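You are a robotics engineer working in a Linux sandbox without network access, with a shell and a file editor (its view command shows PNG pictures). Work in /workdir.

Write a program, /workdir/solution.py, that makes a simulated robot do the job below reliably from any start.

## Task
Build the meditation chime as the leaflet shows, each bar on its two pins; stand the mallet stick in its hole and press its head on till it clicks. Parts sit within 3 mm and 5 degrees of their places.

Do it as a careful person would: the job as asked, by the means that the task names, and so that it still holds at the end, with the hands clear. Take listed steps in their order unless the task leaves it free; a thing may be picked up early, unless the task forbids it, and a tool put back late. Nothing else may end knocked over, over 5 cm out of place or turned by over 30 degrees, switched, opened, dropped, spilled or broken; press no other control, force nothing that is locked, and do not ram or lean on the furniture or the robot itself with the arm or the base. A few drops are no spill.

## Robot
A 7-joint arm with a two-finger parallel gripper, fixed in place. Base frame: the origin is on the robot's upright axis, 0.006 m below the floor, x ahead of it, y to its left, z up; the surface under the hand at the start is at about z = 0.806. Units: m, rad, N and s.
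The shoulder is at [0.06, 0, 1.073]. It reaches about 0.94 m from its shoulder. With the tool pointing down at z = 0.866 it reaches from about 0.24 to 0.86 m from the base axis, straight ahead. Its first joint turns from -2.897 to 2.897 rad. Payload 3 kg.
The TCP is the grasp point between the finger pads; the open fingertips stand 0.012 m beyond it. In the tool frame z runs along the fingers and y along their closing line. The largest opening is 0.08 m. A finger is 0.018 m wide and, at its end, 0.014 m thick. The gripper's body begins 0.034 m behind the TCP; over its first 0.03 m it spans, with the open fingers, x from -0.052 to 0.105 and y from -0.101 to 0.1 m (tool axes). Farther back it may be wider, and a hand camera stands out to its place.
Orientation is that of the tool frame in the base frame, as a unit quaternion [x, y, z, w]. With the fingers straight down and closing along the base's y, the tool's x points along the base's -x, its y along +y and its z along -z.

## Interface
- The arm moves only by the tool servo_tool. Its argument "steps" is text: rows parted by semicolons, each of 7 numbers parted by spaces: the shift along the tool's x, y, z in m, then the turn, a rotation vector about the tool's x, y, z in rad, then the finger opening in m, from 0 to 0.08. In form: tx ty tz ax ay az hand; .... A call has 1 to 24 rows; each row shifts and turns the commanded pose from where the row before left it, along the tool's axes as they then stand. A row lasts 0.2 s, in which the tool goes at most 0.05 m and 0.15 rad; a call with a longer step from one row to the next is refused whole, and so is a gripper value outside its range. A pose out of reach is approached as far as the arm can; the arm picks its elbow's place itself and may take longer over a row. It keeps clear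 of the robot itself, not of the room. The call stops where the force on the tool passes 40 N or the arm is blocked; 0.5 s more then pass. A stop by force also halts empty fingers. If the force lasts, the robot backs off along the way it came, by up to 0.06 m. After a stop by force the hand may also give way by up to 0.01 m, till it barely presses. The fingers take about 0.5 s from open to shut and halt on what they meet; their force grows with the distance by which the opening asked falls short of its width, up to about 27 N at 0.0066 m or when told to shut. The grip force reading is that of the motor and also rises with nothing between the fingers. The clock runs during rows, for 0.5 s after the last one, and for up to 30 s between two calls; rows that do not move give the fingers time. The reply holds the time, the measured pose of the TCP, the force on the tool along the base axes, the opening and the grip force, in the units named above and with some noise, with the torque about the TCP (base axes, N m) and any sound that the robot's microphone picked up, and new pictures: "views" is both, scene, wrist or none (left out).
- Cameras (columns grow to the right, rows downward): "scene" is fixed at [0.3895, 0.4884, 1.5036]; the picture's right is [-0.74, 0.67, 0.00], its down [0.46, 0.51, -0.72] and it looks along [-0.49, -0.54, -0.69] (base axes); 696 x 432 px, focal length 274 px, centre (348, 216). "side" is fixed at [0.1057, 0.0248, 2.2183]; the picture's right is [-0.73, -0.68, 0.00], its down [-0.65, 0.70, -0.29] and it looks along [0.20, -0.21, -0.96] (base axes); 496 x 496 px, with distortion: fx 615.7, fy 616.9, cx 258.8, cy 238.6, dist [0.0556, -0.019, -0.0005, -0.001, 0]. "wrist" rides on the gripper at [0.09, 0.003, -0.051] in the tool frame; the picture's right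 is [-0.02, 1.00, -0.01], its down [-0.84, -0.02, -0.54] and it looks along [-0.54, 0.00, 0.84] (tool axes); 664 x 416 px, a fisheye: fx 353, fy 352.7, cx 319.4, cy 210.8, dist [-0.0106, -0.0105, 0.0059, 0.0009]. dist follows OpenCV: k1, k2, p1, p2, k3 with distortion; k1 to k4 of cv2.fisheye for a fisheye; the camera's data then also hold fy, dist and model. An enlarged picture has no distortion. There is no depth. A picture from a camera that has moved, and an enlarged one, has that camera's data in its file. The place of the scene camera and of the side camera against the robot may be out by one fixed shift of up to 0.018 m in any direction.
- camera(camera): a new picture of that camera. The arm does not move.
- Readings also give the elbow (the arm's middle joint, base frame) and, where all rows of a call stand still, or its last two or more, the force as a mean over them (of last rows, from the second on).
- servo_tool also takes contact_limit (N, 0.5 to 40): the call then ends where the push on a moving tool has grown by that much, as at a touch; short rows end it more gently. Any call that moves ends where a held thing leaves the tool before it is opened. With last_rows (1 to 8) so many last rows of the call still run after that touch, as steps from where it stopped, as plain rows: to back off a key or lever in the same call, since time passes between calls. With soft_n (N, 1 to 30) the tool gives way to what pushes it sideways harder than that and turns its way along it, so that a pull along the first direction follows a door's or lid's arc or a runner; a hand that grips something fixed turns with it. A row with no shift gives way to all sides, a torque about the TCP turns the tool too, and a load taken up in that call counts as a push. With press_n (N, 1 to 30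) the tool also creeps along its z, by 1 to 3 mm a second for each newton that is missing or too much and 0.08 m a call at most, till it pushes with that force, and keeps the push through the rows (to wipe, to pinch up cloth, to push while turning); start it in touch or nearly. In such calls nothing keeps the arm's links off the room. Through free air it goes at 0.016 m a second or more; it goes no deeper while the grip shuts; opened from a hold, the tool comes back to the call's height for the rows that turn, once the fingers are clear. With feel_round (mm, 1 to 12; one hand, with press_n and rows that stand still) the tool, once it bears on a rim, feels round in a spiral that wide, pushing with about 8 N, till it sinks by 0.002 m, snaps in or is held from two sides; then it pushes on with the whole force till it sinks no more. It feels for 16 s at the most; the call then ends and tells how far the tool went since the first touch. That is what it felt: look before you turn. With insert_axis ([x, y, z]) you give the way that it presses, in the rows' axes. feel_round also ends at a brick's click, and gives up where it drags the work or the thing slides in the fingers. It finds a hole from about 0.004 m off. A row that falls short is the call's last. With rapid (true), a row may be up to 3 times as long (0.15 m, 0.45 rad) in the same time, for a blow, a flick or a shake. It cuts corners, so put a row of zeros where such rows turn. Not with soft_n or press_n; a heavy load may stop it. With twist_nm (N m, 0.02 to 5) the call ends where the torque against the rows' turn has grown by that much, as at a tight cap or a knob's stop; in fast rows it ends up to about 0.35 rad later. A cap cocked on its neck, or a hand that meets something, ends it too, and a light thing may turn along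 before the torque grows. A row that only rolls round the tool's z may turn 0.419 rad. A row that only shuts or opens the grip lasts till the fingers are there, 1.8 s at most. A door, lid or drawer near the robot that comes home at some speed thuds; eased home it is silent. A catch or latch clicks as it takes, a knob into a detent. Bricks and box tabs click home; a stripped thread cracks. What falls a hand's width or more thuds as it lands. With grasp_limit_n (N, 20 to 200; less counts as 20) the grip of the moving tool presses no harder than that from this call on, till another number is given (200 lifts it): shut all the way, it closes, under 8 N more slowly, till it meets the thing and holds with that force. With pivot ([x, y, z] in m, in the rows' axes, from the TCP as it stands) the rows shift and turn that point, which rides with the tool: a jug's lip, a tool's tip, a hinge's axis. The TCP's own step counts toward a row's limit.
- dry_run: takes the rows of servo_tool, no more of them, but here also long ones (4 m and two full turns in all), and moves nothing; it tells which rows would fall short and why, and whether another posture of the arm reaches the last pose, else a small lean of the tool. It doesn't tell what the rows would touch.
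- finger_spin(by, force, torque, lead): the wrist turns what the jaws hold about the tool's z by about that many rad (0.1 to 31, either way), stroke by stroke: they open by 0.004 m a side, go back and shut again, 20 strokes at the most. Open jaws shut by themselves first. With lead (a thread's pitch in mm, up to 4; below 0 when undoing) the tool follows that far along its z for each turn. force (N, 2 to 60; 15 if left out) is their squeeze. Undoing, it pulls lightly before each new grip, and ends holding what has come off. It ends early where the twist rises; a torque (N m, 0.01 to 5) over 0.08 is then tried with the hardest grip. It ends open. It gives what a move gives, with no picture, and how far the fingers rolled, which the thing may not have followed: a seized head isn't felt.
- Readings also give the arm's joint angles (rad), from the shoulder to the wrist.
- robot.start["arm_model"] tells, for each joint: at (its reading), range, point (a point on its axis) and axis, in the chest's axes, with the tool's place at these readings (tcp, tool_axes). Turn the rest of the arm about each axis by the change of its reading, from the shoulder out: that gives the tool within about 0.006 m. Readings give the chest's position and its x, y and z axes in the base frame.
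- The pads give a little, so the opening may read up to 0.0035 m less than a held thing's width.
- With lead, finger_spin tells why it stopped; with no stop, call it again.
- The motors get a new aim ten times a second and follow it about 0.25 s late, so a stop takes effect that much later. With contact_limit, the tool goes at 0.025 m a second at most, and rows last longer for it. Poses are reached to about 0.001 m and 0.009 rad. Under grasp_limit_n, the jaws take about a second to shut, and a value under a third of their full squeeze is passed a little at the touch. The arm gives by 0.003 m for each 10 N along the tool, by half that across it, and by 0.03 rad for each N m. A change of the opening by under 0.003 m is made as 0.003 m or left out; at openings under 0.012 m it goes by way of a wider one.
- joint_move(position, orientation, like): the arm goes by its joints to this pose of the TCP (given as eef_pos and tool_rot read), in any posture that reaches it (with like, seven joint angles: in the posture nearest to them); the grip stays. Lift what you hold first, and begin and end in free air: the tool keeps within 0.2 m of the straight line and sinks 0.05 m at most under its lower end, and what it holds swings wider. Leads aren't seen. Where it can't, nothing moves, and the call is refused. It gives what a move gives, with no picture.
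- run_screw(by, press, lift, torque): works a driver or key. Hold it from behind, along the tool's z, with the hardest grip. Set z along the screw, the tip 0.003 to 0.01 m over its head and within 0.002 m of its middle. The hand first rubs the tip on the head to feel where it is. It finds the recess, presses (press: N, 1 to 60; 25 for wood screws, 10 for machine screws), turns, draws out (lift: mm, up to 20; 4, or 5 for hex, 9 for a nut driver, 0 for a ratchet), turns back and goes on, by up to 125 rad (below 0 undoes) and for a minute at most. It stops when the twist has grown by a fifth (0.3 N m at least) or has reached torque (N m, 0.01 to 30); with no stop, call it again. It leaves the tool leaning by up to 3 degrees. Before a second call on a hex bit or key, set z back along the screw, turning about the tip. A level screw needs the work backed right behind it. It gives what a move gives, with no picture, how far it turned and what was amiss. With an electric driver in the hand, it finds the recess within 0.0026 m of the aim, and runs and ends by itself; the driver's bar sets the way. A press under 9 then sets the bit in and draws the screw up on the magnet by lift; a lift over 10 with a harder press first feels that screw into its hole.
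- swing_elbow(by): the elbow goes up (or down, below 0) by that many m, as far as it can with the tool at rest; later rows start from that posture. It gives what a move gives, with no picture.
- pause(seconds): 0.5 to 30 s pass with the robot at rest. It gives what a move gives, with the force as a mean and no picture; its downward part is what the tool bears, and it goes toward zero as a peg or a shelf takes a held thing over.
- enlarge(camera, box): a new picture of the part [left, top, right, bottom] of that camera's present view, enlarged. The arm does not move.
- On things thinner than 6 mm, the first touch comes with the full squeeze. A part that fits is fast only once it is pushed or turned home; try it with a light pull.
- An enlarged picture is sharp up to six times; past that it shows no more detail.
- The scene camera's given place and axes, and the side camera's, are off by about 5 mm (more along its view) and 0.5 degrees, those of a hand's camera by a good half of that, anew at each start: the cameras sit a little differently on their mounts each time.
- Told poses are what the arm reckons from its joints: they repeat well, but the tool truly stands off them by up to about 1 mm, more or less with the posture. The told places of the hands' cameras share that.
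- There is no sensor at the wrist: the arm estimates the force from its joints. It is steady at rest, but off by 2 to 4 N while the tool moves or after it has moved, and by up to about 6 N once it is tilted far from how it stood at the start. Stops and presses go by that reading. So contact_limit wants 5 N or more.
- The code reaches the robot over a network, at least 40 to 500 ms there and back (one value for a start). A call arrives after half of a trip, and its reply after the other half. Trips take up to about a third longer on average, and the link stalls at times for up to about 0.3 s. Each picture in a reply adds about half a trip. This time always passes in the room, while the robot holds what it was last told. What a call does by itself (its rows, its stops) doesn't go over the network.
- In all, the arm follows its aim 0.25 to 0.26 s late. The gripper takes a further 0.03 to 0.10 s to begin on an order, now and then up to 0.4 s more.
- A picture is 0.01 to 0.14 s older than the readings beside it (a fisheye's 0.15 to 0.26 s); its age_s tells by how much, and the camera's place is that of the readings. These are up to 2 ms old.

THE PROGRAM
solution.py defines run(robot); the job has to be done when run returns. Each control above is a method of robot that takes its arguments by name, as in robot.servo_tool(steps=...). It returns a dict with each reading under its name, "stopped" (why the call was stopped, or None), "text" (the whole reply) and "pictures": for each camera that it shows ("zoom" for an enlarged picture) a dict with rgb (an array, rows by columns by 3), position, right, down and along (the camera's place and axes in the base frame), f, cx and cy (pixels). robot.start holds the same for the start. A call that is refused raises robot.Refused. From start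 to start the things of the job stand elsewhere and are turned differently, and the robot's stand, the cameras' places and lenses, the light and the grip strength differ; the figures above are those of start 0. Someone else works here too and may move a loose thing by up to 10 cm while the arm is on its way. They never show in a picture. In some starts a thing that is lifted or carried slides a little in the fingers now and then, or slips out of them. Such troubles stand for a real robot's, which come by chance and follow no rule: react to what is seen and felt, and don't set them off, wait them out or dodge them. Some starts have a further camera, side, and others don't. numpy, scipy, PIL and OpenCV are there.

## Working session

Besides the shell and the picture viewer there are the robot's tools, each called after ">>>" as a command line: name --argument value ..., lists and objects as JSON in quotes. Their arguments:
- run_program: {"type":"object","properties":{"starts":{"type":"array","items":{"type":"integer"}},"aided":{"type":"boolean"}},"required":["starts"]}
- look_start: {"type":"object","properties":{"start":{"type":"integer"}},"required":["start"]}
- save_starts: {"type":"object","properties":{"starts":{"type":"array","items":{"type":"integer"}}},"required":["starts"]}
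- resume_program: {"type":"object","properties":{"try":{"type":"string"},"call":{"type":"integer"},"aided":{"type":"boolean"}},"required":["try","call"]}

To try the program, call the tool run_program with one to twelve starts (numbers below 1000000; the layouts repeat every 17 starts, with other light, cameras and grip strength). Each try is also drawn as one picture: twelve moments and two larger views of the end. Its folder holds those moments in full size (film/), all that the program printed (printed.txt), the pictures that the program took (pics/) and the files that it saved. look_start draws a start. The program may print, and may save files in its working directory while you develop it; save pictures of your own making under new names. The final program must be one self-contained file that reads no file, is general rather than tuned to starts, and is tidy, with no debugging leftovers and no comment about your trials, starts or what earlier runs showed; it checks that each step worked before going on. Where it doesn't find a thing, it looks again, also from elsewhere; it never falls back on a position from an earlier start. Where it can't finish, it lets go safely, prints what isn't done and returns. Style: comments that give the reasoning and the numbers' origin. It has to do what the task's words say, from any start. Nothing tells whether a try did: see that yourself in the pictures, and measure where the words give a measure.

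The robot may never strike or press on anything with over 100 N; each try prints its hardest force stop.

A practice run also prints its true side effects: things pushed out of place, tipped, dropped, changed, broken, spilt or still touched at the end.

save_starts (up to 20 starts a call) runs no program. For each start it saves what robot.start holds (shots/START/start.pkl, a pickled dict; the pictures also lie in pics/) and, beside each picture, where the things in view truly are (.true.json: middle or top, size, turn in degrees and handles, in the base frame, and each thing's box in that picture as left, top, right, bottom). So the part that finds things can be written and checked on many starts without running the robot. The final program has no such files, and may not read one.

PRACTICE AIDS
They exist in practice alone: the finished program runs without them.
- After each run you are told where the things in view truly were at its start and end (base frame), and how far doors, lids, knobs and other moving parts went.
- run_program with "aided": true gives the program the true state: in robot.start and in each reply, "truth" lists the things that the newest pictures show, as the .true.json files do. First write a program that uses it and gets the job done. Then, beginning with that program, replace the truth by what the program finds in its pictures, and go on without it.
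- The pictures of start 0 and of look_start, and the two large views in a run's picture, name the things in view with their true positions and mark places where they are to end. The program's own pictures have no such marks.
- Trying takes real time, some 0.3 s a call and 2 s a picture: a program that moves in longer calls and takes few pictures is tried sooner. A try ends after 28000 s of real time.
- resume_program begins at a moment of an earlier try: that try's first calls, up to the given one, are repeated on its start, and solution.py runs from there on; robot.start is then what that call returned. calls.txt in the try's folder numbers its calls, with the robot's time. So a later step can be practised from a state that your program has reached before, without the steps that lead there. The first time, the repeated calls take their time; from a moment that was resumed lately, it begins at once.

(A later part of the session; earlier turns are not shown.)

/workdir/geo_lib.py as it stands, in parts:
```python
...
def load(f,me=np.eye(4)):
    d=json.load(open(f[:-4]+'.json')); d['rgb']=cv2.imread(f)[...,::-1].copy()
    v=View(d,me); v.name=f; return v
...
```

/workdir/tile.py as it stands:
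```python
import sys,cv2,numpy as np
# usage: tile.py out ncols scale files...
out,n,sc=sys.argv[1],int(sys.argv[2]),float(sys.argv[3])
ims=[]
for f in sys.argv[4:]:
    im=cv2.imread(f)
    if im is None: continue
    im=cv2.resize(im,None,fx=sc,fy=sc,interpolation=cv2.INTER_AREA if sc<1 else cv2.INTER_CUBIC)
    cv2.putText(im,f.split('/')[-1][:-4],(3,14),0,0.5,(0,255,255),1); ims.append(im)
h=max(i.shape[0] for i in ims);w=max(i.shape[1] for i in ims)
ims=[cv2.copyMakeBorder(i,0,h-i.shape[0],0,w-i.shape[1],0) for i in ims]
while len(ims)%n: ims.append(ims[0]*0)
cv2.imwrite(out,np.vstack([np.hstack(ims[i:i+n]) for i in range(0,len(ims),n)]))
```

```bash
cd /workdir; cat solution.py | head -120; ls runs runs/006_start0; cat runs/006_start0/calls.txt | head -30; python3 -c "
import pickle
s=pickle.load(open('shots/0/start.pkl','rb'))
for k,v in s.items():
    if k!='pictures': print(k,':',v)
print({k:{kk:(vv if kk!='rgb' else vv.shape) for kk,vv in v.items()} for k,v in s['pictures'].items()})
"; grep -n "start 0" -A32 all.txt | head -60
```

```text
import cv2
import numpy as np
from scipy.spatial import ConvexHull
from scipy.spatial.transform import Rotation

MM = 0.001
UP = np.array([0.0, 0.0, 1.0])


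# ---------------------------------------------------------------------------
# Poses (4 x 4 matrices)
# ---------------------------------------------------------------------------

def unit(v):
    return v / np.maximum(np.linalg.norm(v, axis=-1, keepdims=True), 1e-12)


def wrap(angle):
    return (angle + np.pi) % (2 * np.pi) - np.pi


def pose(shift=(0, 0, 0), turn=(0, 0, 0)):
    """A pose from its origin and a rotation vector or matrix."""
    result = np.eye(4)
    turn = np.asarray(turn, float)
    result[:3, :3] = turn if turn.ndim == 2 else cv2.Rodrigues(turn)[0]
    result[:3, 3] = shift
    return result


def inverse(frame):
    return pose(-frame[:3, 3] @ frame[:3, :3], frame[:3, :3].T)


def carry(frame, points):
    """Points given in a frame, expressed in that frame's parent."""
    return np.asarray(points) @ frame[:3, :3].T + frame[:3, 3]


def difference(start, end):
    """Shift and rotation vector from one pose to another, in the first one's axes."""
    step = inverse(start) @ end
    return np.r_[step[:3, 3], Rotation.from_matrix(step[:3, :3]).as_rotvec()]


def heading(v):
    return np.arctan2(v[1], v[0])


def raised(frame, height):
    return pose(UP * height) @ frame


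WIDE=0.08; MAX_ROWS=24; PIXEL_SHIFT=0.5
def run(robot):
    arm=Arm(robot); T=robot.start['truth']
    mount=inverse(arm.tool)@View(robot.start['pictures']['wrist'],np.eye(4)).told
    for b in (0.8,0,-0.8):
        arm.move(tool_pose([0.06+0.38*np.cos(b),0.38*np.sin(b),1.15],b,0.15)); r=robot.camera(camera='wrist'); T=T+r['truth']
    print(list(r)); print(robot.dry_run(steps='0 0 0 0 0 0 0.08'))
    base=[t for t in T if t['name']=='chime base'][0]
    a=np.radians(base['yaw']); B=pose(np.array(base['centre'])+UP*0.012,(0,0,a))
    def look(Q,dist,yaw,pitch):
        t=tool_pose((0,0,0),yaw,pitch); c=t@mount; t[:3,3]=Q-c[:3,2]*dist-c[:3,3]; return t
    def wide(box=[124,0,540,416]):
        nonlocal T
        r=robot.enlarge(camera='wrist',box=box); T=T+r['truth']
    be=arm.bearing(B[:3,3])
    for yaw,p in ((0,0.45),(-1.6,0.0),(1.5,-0.1),(3.0,0.1)):
        t=look(B[:3,3],0.31,be+yaw,p); ok=arm.move(t); wide(); print(ok,arm.reply['joint angles'],arm.reply['stopped'],np.round(difference(t,arm.tool)*1000,1))
    for u,v in ((0.3,0.07),(0,0.2),(-0.3,0.17),(-0.3,0.03)):
        Q=carry(B,[u,v,-0.036]); t=look(Q,0.40,a+np.pi/2,0.2)
        for e in (0.03,-0.03):
            tt=t@pose((0,-e,0)); ok=arm.move(tt); wide();print(ok,arm.reply['joint angles'],arm.reply['stopped'],np.round(difference(tt,arm.tool)*1000,1))
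            if u==0: wide([0,0,664,416]); robot.camera(camera='wrist')
    import json
    json.dump(list({(t['name'],tuple(t['centre'])):t for t in T}.values()),open('truth.json','w'))
# ---------------------------------------------------------------------------
# Pictures of the hand camera
# ---------------------------------------------------------------------------

class View:
    """One picture with its lens and its pose, corrected by the measured mount error."""

    def __init__(self, picture, mount_error):
        self.rgb = np.asarray(picture["rgb"])
        # Differences of logarithms are contrasts, alike in light and shade;
        # the offset keeps the grain in dark areas from counting as edges.
        self.log = np.log(self.rgb.astype(np.float32) + 25)
        self.f = np.array([picture["f"], picture.get("fy", picture["f"])])
        self.centre = np.array([picture["cx"], picture["cy"]]) - PIXEL_SHIFT
        self.size = np.array(self.rgb.shape[1::-1])
        self.fisheye = picture["dist"] if picture.get("model") == "fisheye" else None
        axes = np.column_stack([picture["right"], picture["down"], picture["along"]])
        self.told = pose(picture["position"], Rotation.from_matrix(axes).as_matrix())
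        self.pose = self.told @ mount_error
        self.fingers = []

    @property
    def eye(self):
        return self.pose[:3, 3]

    def project(self, points):
        local = (points - self.eye) @ self.pose[:3, :3]
        if self.fisheye is None:
            return local[..., :2] / np.maximum(local[..., 2:], MM) * self.f + self.centre
        off_axis = np.linalg.norm(local[..., :2], axis=-1, keepdims=True) + 1e-12
        angle = np.arctan2(off_axis, local[..., 2:])
        bent = angle * np.polyval([*self.fisheye[::-1], 1], np.minimum(angle, 1.3) ** 2)
        return local[..., :2] / off_axis * bent * self.f + self.centre

    def inside(self, pixels, margin=3):
        return np.all((pixels >= margin) & (pixels < self.size - margin), axis=-1)


def lookup(image, pixels):
    return cv2.remap(image, pixels.astype(np.float32), None, cv2.INTER_LINEAR,
                     borderMode=cv2.BORDER_REPLICATE)


runs:
002_start4
003_start4
004_start4
005_start4
006_start0
006_start13
006_start3
006_start6

runs/006_start0:
calls.txt
film
film.png
pics
printed.txt
solution.py
truth.json
1 4.3 s servo_tool
2 4.9 s camera
3 7.6 s servo_tool
4 8.0 s camera
5 10.7 s servo_tool
6 11.1 s camera
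7 11.7 s dry_run
8 13.7 s servo_tool
9 14.1 s enlarge
10 18.4 s servo_tool
11 18.9 s enlarge
12 24.8 s servo_tool
13 25.2 s enlarge
14 28.9 s servo_tool
15 29.3 s enlarge
16 35.3 s servo_tool
17 36.6 s servo_tool
18 37.1 s enlarge
19 38.9 s servo_tool
20 39.3 s enlarge
21 42.0 s servo_tool
22 42.4 s enlarge
23 43.0 s enlarge
24 43.6 s camera
25 45.4 s servo_tool
26 45.8 s enlarge
27 46.4 s enlarge
28 47.0 s camera
29 49.5 s servo_tool
30 50.0 s enlarge
stopped : None
text : time: 0.0
eef_pos: [0.1168, -0.4372, 1.1399]
tool_rot: [0.001, 1.0, 0.0, 0.0]
force: [0.0, 0.0, 0.0]
moment: [0.0, 0.0, 0.0]
finger_gap: 0.0799
finger_force: 0.2
joint angles: [-1.398, -0.368, -0.038, 2.279, -0.016, 1.23, -1.426]
elbow: [0.0509, 0.0361, 1.398]
chest position: [0.0, -0.0002, 1.073]
chest axes: [[1.0, 0.0, 0.0], [0.0, 1.0, 0.0], [0.0, 0.0, 1.0]]
time : 0.0
eef_pos : [0.1168, -0.4372, 1.1399]
tool_rot : [0.001, 1.0, 0.0, 0.0]
force : [0.0, 0.0, 0.0]
moment : [0.0, 0.0, 0.0]
finger_gap : 0.0799
finger_force : 0.2
joint angles : [-1.398, -0.368, -0.038, 2.279, -0.016, 1.23, -1.426]
elbow : [0.0509, 0.0361, 1.398]
chest position : [0.0, -0.0002, 1.073]
chest axes : [[1.0, 0.0, 0.0], [0.0, 1.0, 0.0], [0.0, 0.0, 1.0]]
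arm_model : {'at': [-1.39749, -0.36792, -0.0384, 2.27923, -0.01536, 1.23011, -1.42681], 'range': [[-2.86234, 2.86234], [-1.72788, 1.72788], [-2.86234, 2.86234], [0.10472, 3.03687], [-2.86234, 2.86234], [-0.57596, 3.12414], [-3.64774, 2.07694]], 'point': [[0.06, 0.0, 0.0], [0.06, 0.0, 0.0], [0.0404, 0.1119, 0.2949], [0.0505, 0.0356, 0.3245], [0.1046, -0.3501, 0.2739], [0.1046, -0.3501, 0.2739], [0.117, -0.4372, 0.1669]], 'axis': [[0.0, 0.0, 1.0], [0.985, 0.1724, 0.0], [-0.062, 0.3542, 0.9331], [0.9905, 0.1369, 0.0138], [0.1336, -0.933, -0.3341], [0.9899, 0.142, -0.0007], [-0.0007, -0.0002, -1.0]], 'slides': [False, False, False, False, False, False, False], 'tcp': [0.1169, -0.4372, 0.0669], 'tool_axes': [[-1.0, 0.0015, 0.0007], [0.0015, 1.0, -0.0002], [-0.0007, -0.0002, -1.0]]}
{'scene': {'position': array([0.3895, 0.4884, 1.5036]), 'right': array([-0.7416,  0.6708,  0.    ]), 'down': array([ 0.4629,  0.5117, -0.7238]), 'along': array([-0.4855, -0.5368, -0.69  ]), 'f': 273.9, 'cx': 348.0, 'cy': 216.0, 'age_s': 0.066, 'rgb': (432, 696, 3)}, 'wrist': {'position': array([ 0.0279, -0.4345,  1.1913]), 'right': array([0.0189, 0.9998, 0.0069]), 'down': array([ 0.8406, -0.0197,  0.5413]), 'along': array([ 0.5413, -0.0044, -0.8408]), 'f': 353.0, 'cx': 319.4, 'cy': 210.8, 'fy': 352.7, 'dist': array([-0.0106, -0.0105,  0.0059,  0.0009]), 'model': 'fisheye', 'age_s': 0.236, 'rgb': (416, 664, 3)}, 'side': {'position': array([0.1057, 0.0248, 2.2183]), 'right': array([-0.7339, -0.6793,  0.    ]), 'down': array([-0.6502,  0.7025, -0.2893]), 'along': array([ 0.1965, -0.2123, -0.9572]), 'f': 615.7, 'cx': 258.8, 'cy': 238.6, 'fy': 616.9, 'dist': array([ 0.0556, -0.019 , -0.0005, -0.001 ,  0.    ]), 'model': 'radial', 'age_s': 0.111, 'rgb': (496, 496, 3)}}
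```

View /workdir/start0/pics/000_scene.png

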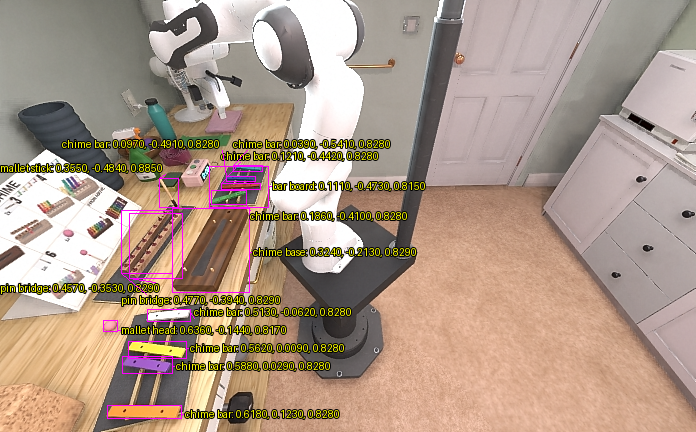

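View /workdir/start0/pics/000_side.png

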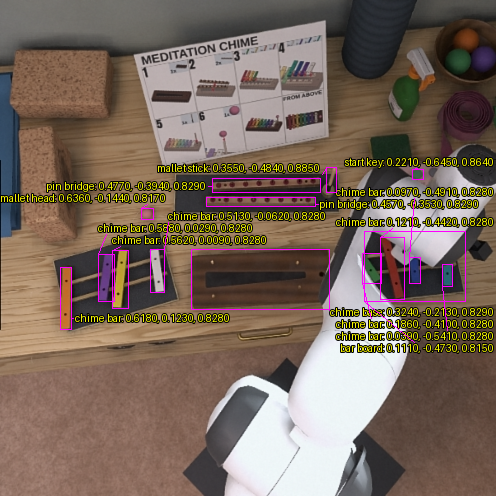

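```bash
cd /workdir; head -50 all.txt | cut -c1-170; wc -l all.txt; cat runs/006_start0/printed.txt | cut -c1-600 | head -8; cat shots/0/*wrist*.true.json 2>/dev/null| head -c 900; ls shots/0 shots/0/pics
```

```text
===== 0 [0.1168, -0.4372, 1.1399] [0.001, 1.0, 0.0, 0.0] ['scene', 'wrist', 'side'] [-1.398, -0.368, -0.038, 2.279, -0.016, 1.23, -1.426] [0.0, -0.0002, 1.073]
   scene [0.3895 0.4884 1.5036] [-0.4855 -0.5368 -0.69  ] 273.9 (432, 696, 3) None
   wrist [ 0.0279 -0.4345  1.1913] [ 0.5413 -0.0044 -0.8408] 353.0 (416, 664, 3) fisheye
   side [0.1057 0.0248 2.2183] [ 0.1965 -0.2123 -0.9572] 615.7 (496, 496, 3) radial
      bar board [0.111, -0.473, 0.815] [0.26, 0.178, 0.018] -130.0 0 [0.805, 0.824] {}
      chime bar [0.121, -0.442, 0.828] [0.019, 0.147, 0.008] 53.0 0 [0.824, 0.831] {}
      chime bar [0.618, 0.123, 0.828] [0.019, 0.141, 0.008] -133.0 0 [0.824, 0.831] {}
      chime bar [0.562, 0.009, 0.828] [0.019, 0.134, 0.008] 41.0 0 [0.824, 0.831] {}
      chime bar [0.186, -0.41, 0.828] [0.019, 0.127, 0.008] 75.0 0 [0.824, 0.831] {}
      chime bar [0.039, -0.541, 0.828] [0.019, 0.121, 0.008] -141.0 0 [0.824, 0.831] {}
      chime bar [0.097, -0.491, 0.828] [0.019, 0.114, 0.008] -136.0 0 [0.824, 0.831] {}
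      chime bar [0.588, 0.029, 0.828] [0.019, 0.107, 0.008] -141.0 0 [0.824, 0.831] {}
      chime bar [0.513, -0.062, 0.828] [0.019, 0.1, 0.008] 54.0 0 [0.824, 0.831] {}
      chime base [0.324, -0.213, 0.829] [0.317, 0.119, 0.047] -134.0 0 [0.805, 0.853] {}
      mallet head [0.636, -0.144, 0.817] [0.027, 0.026, 0.023] -89.0 0 [0.805, 0.829] {}
      mallet stick [0.355, -0.484, 0.885] [0.011, 0.011, 0.144] -35.0 0 [0.813, 0.957] {}
      pin bridge [0.457, -0.353, 0.829] [0.261, 0.017, 0.033] 43.0 0 [0.813, 0.846] {}
      pin bridge [0.477, -0.394, 0.829] [0.261, 0.017, 0.033] 46.0 0 [0.813, 0.846] {}
===== 1 [-0.0638, 0.4714, 1.1156] [0.002, 1.0, 0.0, -0.001] ['scene', 'wrist', 'side'] [0.965, -0.311, 0.789, 2.185, 0.239, 1.187, 1.641] [-0.0001, -0.0002, 1.0729]
   scene [0.2157 0.643  1.4959] [-0.1985 -0.3245 -0.9248] 288.0 (432, 696, 3) None
   wrist [-0.1495  0.4661  1.1694] [ 0.5315  0.0084 -0.847 ] 340.9 (416, 664, 3) fisheye
   side [0.2022 0.391  1.9204] [ 0.1747 -0.0251 -0.9843] 468.7 (496, 496, 3) radial
      bar board [0.149, 0.658, 0.812] [0.253, 0.192, 0.018] -44.0 0 [0.803, 0.821] {}
      chime bar [0.077, 0.726, 0.825] [0.021, 0.161, 0.008] -50.0 0 [0.821, 0.829] {}
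      chime bar [0.631, 0.212, 0.825] [0.021, 0.154, 0.008] 126.0 0 [0.821, 0.829] {}
      chime bar [0.176, 0.612, 0.825] [0.021, 0.146, 0.008] -42.0 0 [0.821, 0.829] {}
      chime bar [0.684, 0.139, 0.825] [0.021, 0.139, 0.008] 132.0 0 [0.821, 0.829] {}
      chime bar [0.59, 0.305, 0.825] [0.021, 0.132, 0.008] 114.0 0 [0.821, 0.829] {}
      chime bar [0.127, 0.66, 0.825] [0.021, 0.124, 0.008] -58.0 0 [0.821, 0.829] {}
      chime bar [0.232, 0.598, 0.825] [0.021, 0.117, 0.008] 141.0 0 [0.821, 0.829] {}
      chime bar [0.668, 0.191, 0.825] [0.021, 0.11, 0.008] 122.0 0 [0.821, 0.829] {}
      chime base [0.387, 0.442, 0.829] [0.346, 0.13, 0.051] -43.0 0 [0.803, 0.854] {}
      mallet head [0.363, 0.721, 0.824] [0.029, 0.029, 0.026] 47.0 0 [0.811, 0.837] {}
      mallet stick [0.663, 0.461, 0.89] [0.012, 0.012, 0.157] -82.0 0 [0.811, 0.969] {}
      pin bridge [0.525, 0.58, 0.829] [0.285, 0.019, 0.036] 130.0 0 [0.811, 0.847] {}
      pin bridge [0.556, 0.604, 0.829] [0.285, 0.019, 0.036] -52.0 0 [0.811, 0.847] {}
===== 2 [0.3725, 0.3111, 1.1305] [0.0, 1.0, 0.0, 0.0] ['scene', 'wrist', 'side'] [0.775, -0.363, 0.009, 2.3, 0.003, 1.204, 0.78] [0.0, 0.0, 1.073]
   scene [0.2168 0.637  1.3436] [-0.1499 -0.604  -0.7828] 240.6 (432, 696, 3) None
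   wrist [0.2866 0.3096 1.1796] [ 0.5095 -0.0186 -0.8603] 321.6 (416, 664, 3) fisheye
   side [0.1934 0.4351 1.928 ] [ 0.1982 -0.0608 -0.9783] 405.9 (496, 496, 3) radial
      bar board [0.675, 0.342, 0.817] [0.257, 0.187, 0.017] 0.0 0 [0.808, 0.826] {}
      bridge board [0.324, 0.566, 0.822] [0.416, 0.109, 0.028] -2.0 0 [0.808, 0.836] {}
      chime bar [0.63, 0.344, 0.83] [0.02, 0.152, 0.008] -22.0 0 [0.826, 0.833] {}
      chime bar [0.07, 0.375, 0.83] [0.02, 0.145, 0.008] -13.0 0 [0.826, 0.833] {}
      chime bar [0.126, 0.398, 0.83] [0.02, 0.138, 0.008] -5.0 0 [0.826, 0.833] {}
      chime bar [0.785, 0.328, 0.83] [0.02, 0.131, 0.008] 4.0 0 [0.826, 0.833] {}
      chime bar [-0.072, 0.362, 0.83] [0.02, 0.124, 0.008] 6.0 0 [0.826, 0.833] {}
      chime bar [-0.011, 0.362, 0.83] [0.02, 0.117, 0.008] 18.0 0 [0.826, 0.833] {}
      chime bar [0.716, 0.353, 0.83] [0.02, 0.11, 0.008] -172.0 0 [0.826, 0.833] {}
      chime bar [0.583, 0.355, 0.83] [0.02, 0.103, 0.008] 147.0 0 [0.826, 0.833] {}
311 all.txt
['stopped', 'text', 'taken', 'truth', 'pictures']
{'stopped': None, 'text': 'every row is in reach', 'every row is in reach': '', 'truth': [{'name': 'chime base', 'centre': [0.324, -0.213, 0.829], 'size': [0.317, 0.119, 0.047], 'yaw': -134.0, 'tilt': 0, 'foot_top_z': [0.805, 0.853]}, {'name': 'pin bridge', 'centre': [0.457, -0.353, 0.829], 'size': [0.261, 0.017, 0.033], 'yaw': 43.0, 'tilt': 0, 'foot_top_z': [0.813, 0.846]}, {'name': 'pin bridge', 'centre': [0.477, -0.394, 0.829], 'size': [0.261, 0.017, 0.033], 'yaw': 46.0, 'tilt': 0, 'foot_top_z': [0.813, 0.846]}, {'name': 'chime bar', 'centre': [0.121, -0.442, 0.828], 'size': [0.019, 0.147, 
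True [-2.133, -0.963, 1.173, 2.292, 0.585, 1.785, -0.689] None [-0.1 -0.5  0.1 -0.7  3.5  1.3]
True [-1.822, -1.45, 1.03, 2.594, 1.038, 1.735, 0.923] None [-1.1  0.2 -0.1  0.8 -1.8 -1.5]
True [-1.646, -0.691, 0.595, 2.681, 0.504, 1.157, -2.225] None [ 0.5 -0.6  0.2  0.7 -2.2 -2.7]
True [-1.265, -0.588, 0.548, 2.627, 0.358, 0.956, -3.3] None [ 0.   0.7 -0.1  2.8  1.3 -2.7]
True [-2.382, -0.344, 0.852, 2.185, 0.112, 1.33, -0.843] None [-0.2 -0.1  0.1  1.5  2.4  2.9]
True [-2.286, -0.503, 0.827, 2.285, 0.223, 1.367, -0.845] None [-0.4 -0.6  0.3  3.6  1.7  1.3]
shots/0:
pics
start.pkl

shots/0/pics:
000_scene.json
000_scene.png
000_scene.true.json
000_side.json
000_side.png
000_side.true.json
000_wrist.json
000_wrist.png
000_wrist.true.json
```

```bash
cd /workdir; ls runs/006_start3/pics | head -50; python3 tile.py v/a.png 4 0.55 $(ls runs/006_start3/pics/*zoom.png | head -12)
```

```text
000_scene.json
000_scene.png
000_side.json
000_side.png
000_wrist.json
000_wrist.png
002_wrist.json
002_wrist.png
005_wrist.json
005_wrist.png
007_wrist.json
007_wrist.png
011_zoom.json
011_zoom.png
013_zoom.json
013_zoom.png
016_zoom.json
016_zoom.png
018_zoom.json
018_zoom.png
022_zoom.json
022_zoom.png
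024_zoom.json
024_zoom.png
027_zoom.json
027_zoom.png
028_zoom.json
028_zoom.png
029_wrist.json
029_wrist.png
031_zoom.json
031_zoom.png
032_zoom.json
032_zoom.png
033_wrist.json
033_wrist.png
036_zoom.json
036_zoom.png
038_zoom.json
038_zoom.png
040_zoom.json
040_zoom.png
043_zoom.json
043_zoom.png
```

View /workdir/v/a.png

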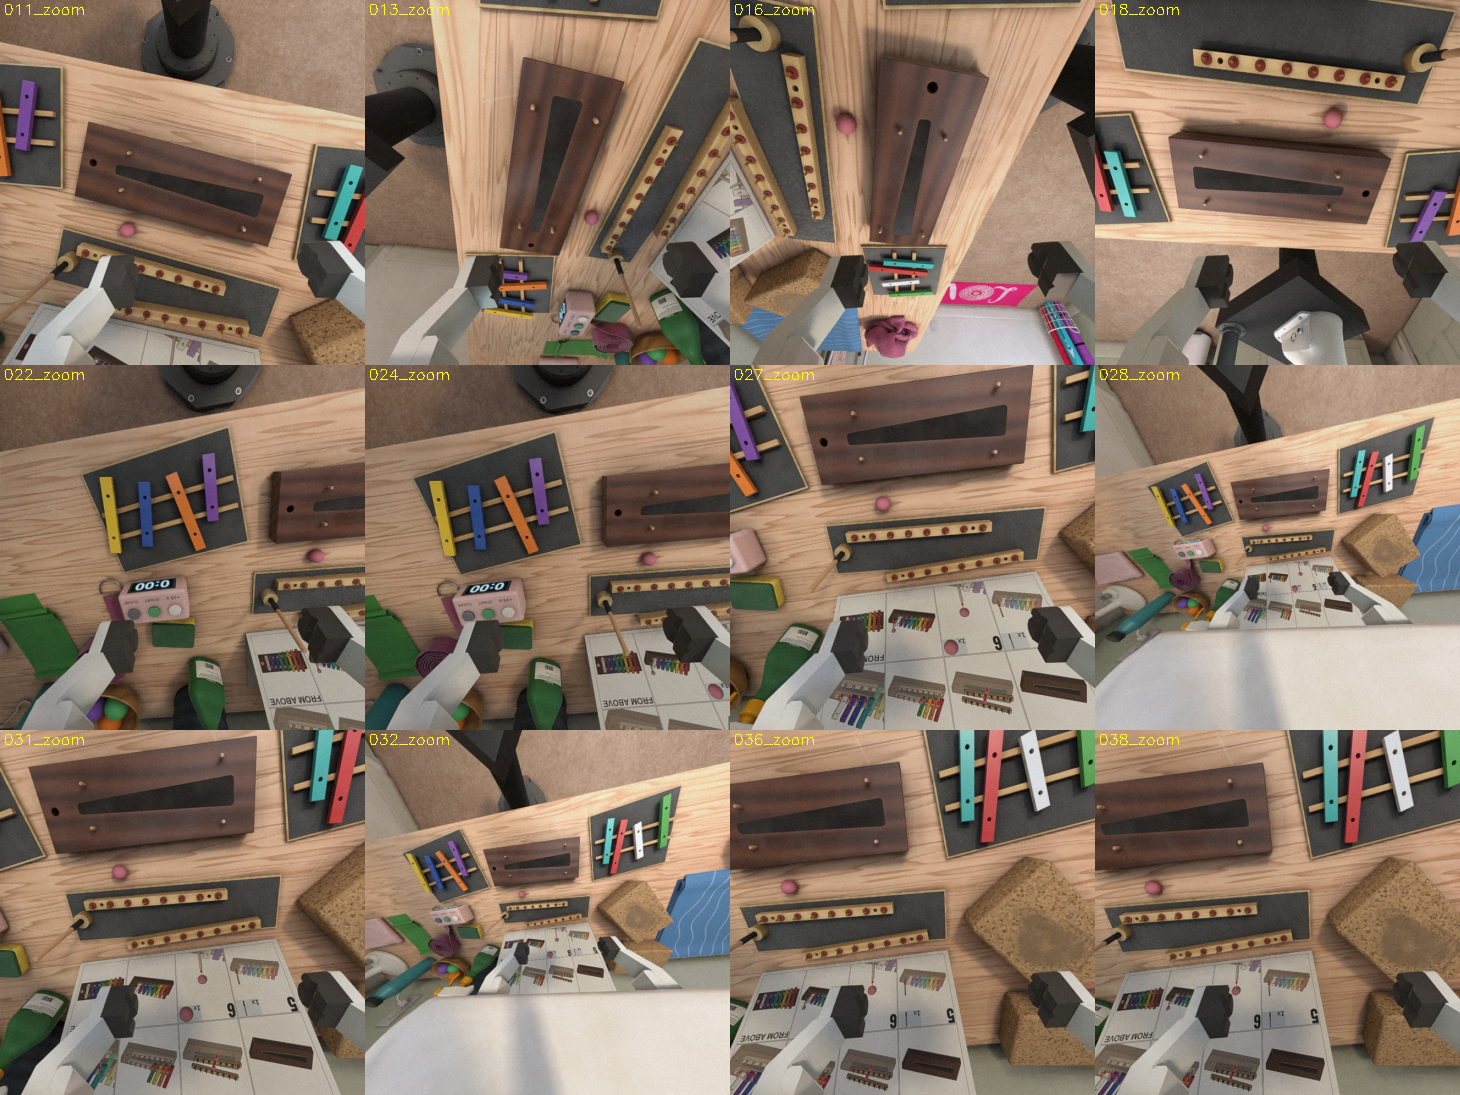

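```bash
cd /workdir; df -h . | tail -1; du -sh runs; cat > dev/layouts.py <<'E'
import re,numpy as np
def layouts():
    L={}
    for l in open('/workdir/all.txt'):
        if l.startswith('====='): s=int(l.split()[1]); L[s]=[]
        m=re.match(r'\s{6}([a-z ]+) (\[.*?\]) (\[.*?\]) (\S+) (\S+) (\[.*?\])',l)
        if m: L[s].append(dict(name=m[1],centre=np.array(eval(m[2])),size=eval(m[3]),yaw=float(m[4]),z=eval(m[6])))
    return L
if __name__=='__main__':
  for s,T in layouts().items():
    b=[t for t in T if t['name']=='chime base'][0]; a=np.radians(b['yaw']); R=np.array([[np.cos(a),-np.sin(a)],[np.sin(a),np.cos(a)]])
    f=lambda n:[tuple(int(v) for v in ((t['centre'][:2]-b['centre'][:2])@R*100).round()) for t in T if t['name']==n]
    B=np.array(f('chime bar'))
    print(s,'robot',((np.array([.06,0])-b['centre'][:2])@R*100).round(),'head',f('mallet head'),'stick',f('mallet stick'),'br',f('pin bridge'),'bars',B.min(0),B.max(0),abs(B[:,0]).min())
E
python3 dev/layouts.py; grep ===== all.txt | cut -c1-40 | tr '\n' ' '
```

```text
/dev/vda        252G  1.7G   80G   3% /
131M	runs
0 robot [  3. -34.] head [(-27, 18)] stick [(17, 21)] br [(1, 19), (2, 24)] bars [-45  -2] [43  4] 24
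1 robot [  6. -55.] head [(-21, 19)] stick [(19, 20)] br [(1, 20), (1, 23)] bars [-42  -2] [42  4] 22
2 robot [-27. -37.] head [(-32, 28)] stick [(15, 23)] br [(-4, 20), (-6, 25)] bars [-43  -2] [43  3] 23
3 robot [ 19. -52.] head [(7, 10)] stick [(16, 18)] br [(1, 16), (-5, 23)] bars [-42  -7] [45  0] 26
4 robot [ -1. -36.] head [(-30, 21)] stick [(17, 20)] br [(-2, 17), (-2, 22)] bars [-43  -4] [39  4] 21
5 robot [  2. -52.] head [(-28, 31)] stick [(18, 14)] br [(2, 13), (0, 20)] bars [-45  -4] [42  0] 22
6 robot [ 16. -55.] head [(-12, 10)] stick [(11, 22)] br [(-5, 19), (-4, 24)] bars [-45 -10] [41  8] 24
7 robot [  4. -43.] head [(-23, 10)] stick [(12, 16)] br [(-6, 14), (-5, 18)] bars [-44 -10] [39 -4] 25
8 robot [  6. -54.] head [(-25, 15)] stick [(20, 16)] br [(3, 14), (3, 20)] bars [-43  -7] [45  2] 23
9 robot [ 12. -31.] head [(-7, 16)] stick [(13, 25)] br [(-7, 22), (-5, 25)] bars [-40   1] [42  6] 22
10 robot [  1. -38.] head [(-24, 15)] stick [(17, 12)] br [(0, 13), (3, 20)] bars [-43  -8] [43  2] 25
11 robot [ 10. -51.] head [(-29, 26)] stick [(21, 15)] br [(4, 14), (2, 18)] bars [-40 -10] [43 -2] 24
12 robot [ -9. -54.] head [(10, 9)] stick [(23, 14)] br [(4, 18), (3, 22)] bars [-39 -13] [41  8] 23
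13 robot [  8. -50.] head [(-22, 19)] stick [(15, 20)] br [(-3, 18), (-1, 23)] bars [-42  -6] [41  4] 23
14 robot [ 22. -43.] head [(-33, 13)] stick [(15, 16)] br [(2, 11), (-3, 15)] bars [-42 -13] [41  5] 21
15 robot [ 16. -55.] head [(-24, 9)] stick [(12, 22)] br [(-4, 16), (-7, 22)] bars [-43 -12] [41  5] 22
16 robot [  9. -44.] head [(-18, 22)] stick [(21, 15)] br [(-1, 18), (-5, 25)] bars [-45  -7] [44  8] 23
===== 0 [0.1168, -0.4372, 1.1399] [0.001 ===== 1 [-0.0638, 0.4714, 1.1156] [0.002 ===== 2 [0.3725, 0.3111, 1.1305] [0.0, 1 ===== 3 [0.047, 0.4268, 1.0585] [0.0, 1. ===== 4 [0.3729, 0.1406, 1.0843] [0.0, 1 ===== 5 [0.1556, 0.4705, 1.1307] [0.0, 1 ===== 6 [0.0842, 0.3671, 1.112] [0.0, 1. ===== 7 [0.3206, 0.2982, 1.1194] [0.0, 1 ===== 8 [0.3095, 0.4664, 1.0891] [0.0, 1 ===== 9 [0.5355, 0.0341, 1.0735] [-0.001 ===== 10 [0.3699, 0.1533, 1.0626] [0.0,  ===== 11 [0.3986, 0.2763, 1.0686] [-0.00 ===== 12 [0.427, 0.0424, 1.0912] [0.0, 1 ===== 13 [0.3353, 0.3505, 1.1119] [-0.00 ===== 14 [0.3308, 0.2987, 1.1364] [0.0,  ===== 15 [-0.0701, 0.405, 1.0674] [0.0,  ===== 16 [0.4301, -0.2118, 1.1074] [0.0, 
```

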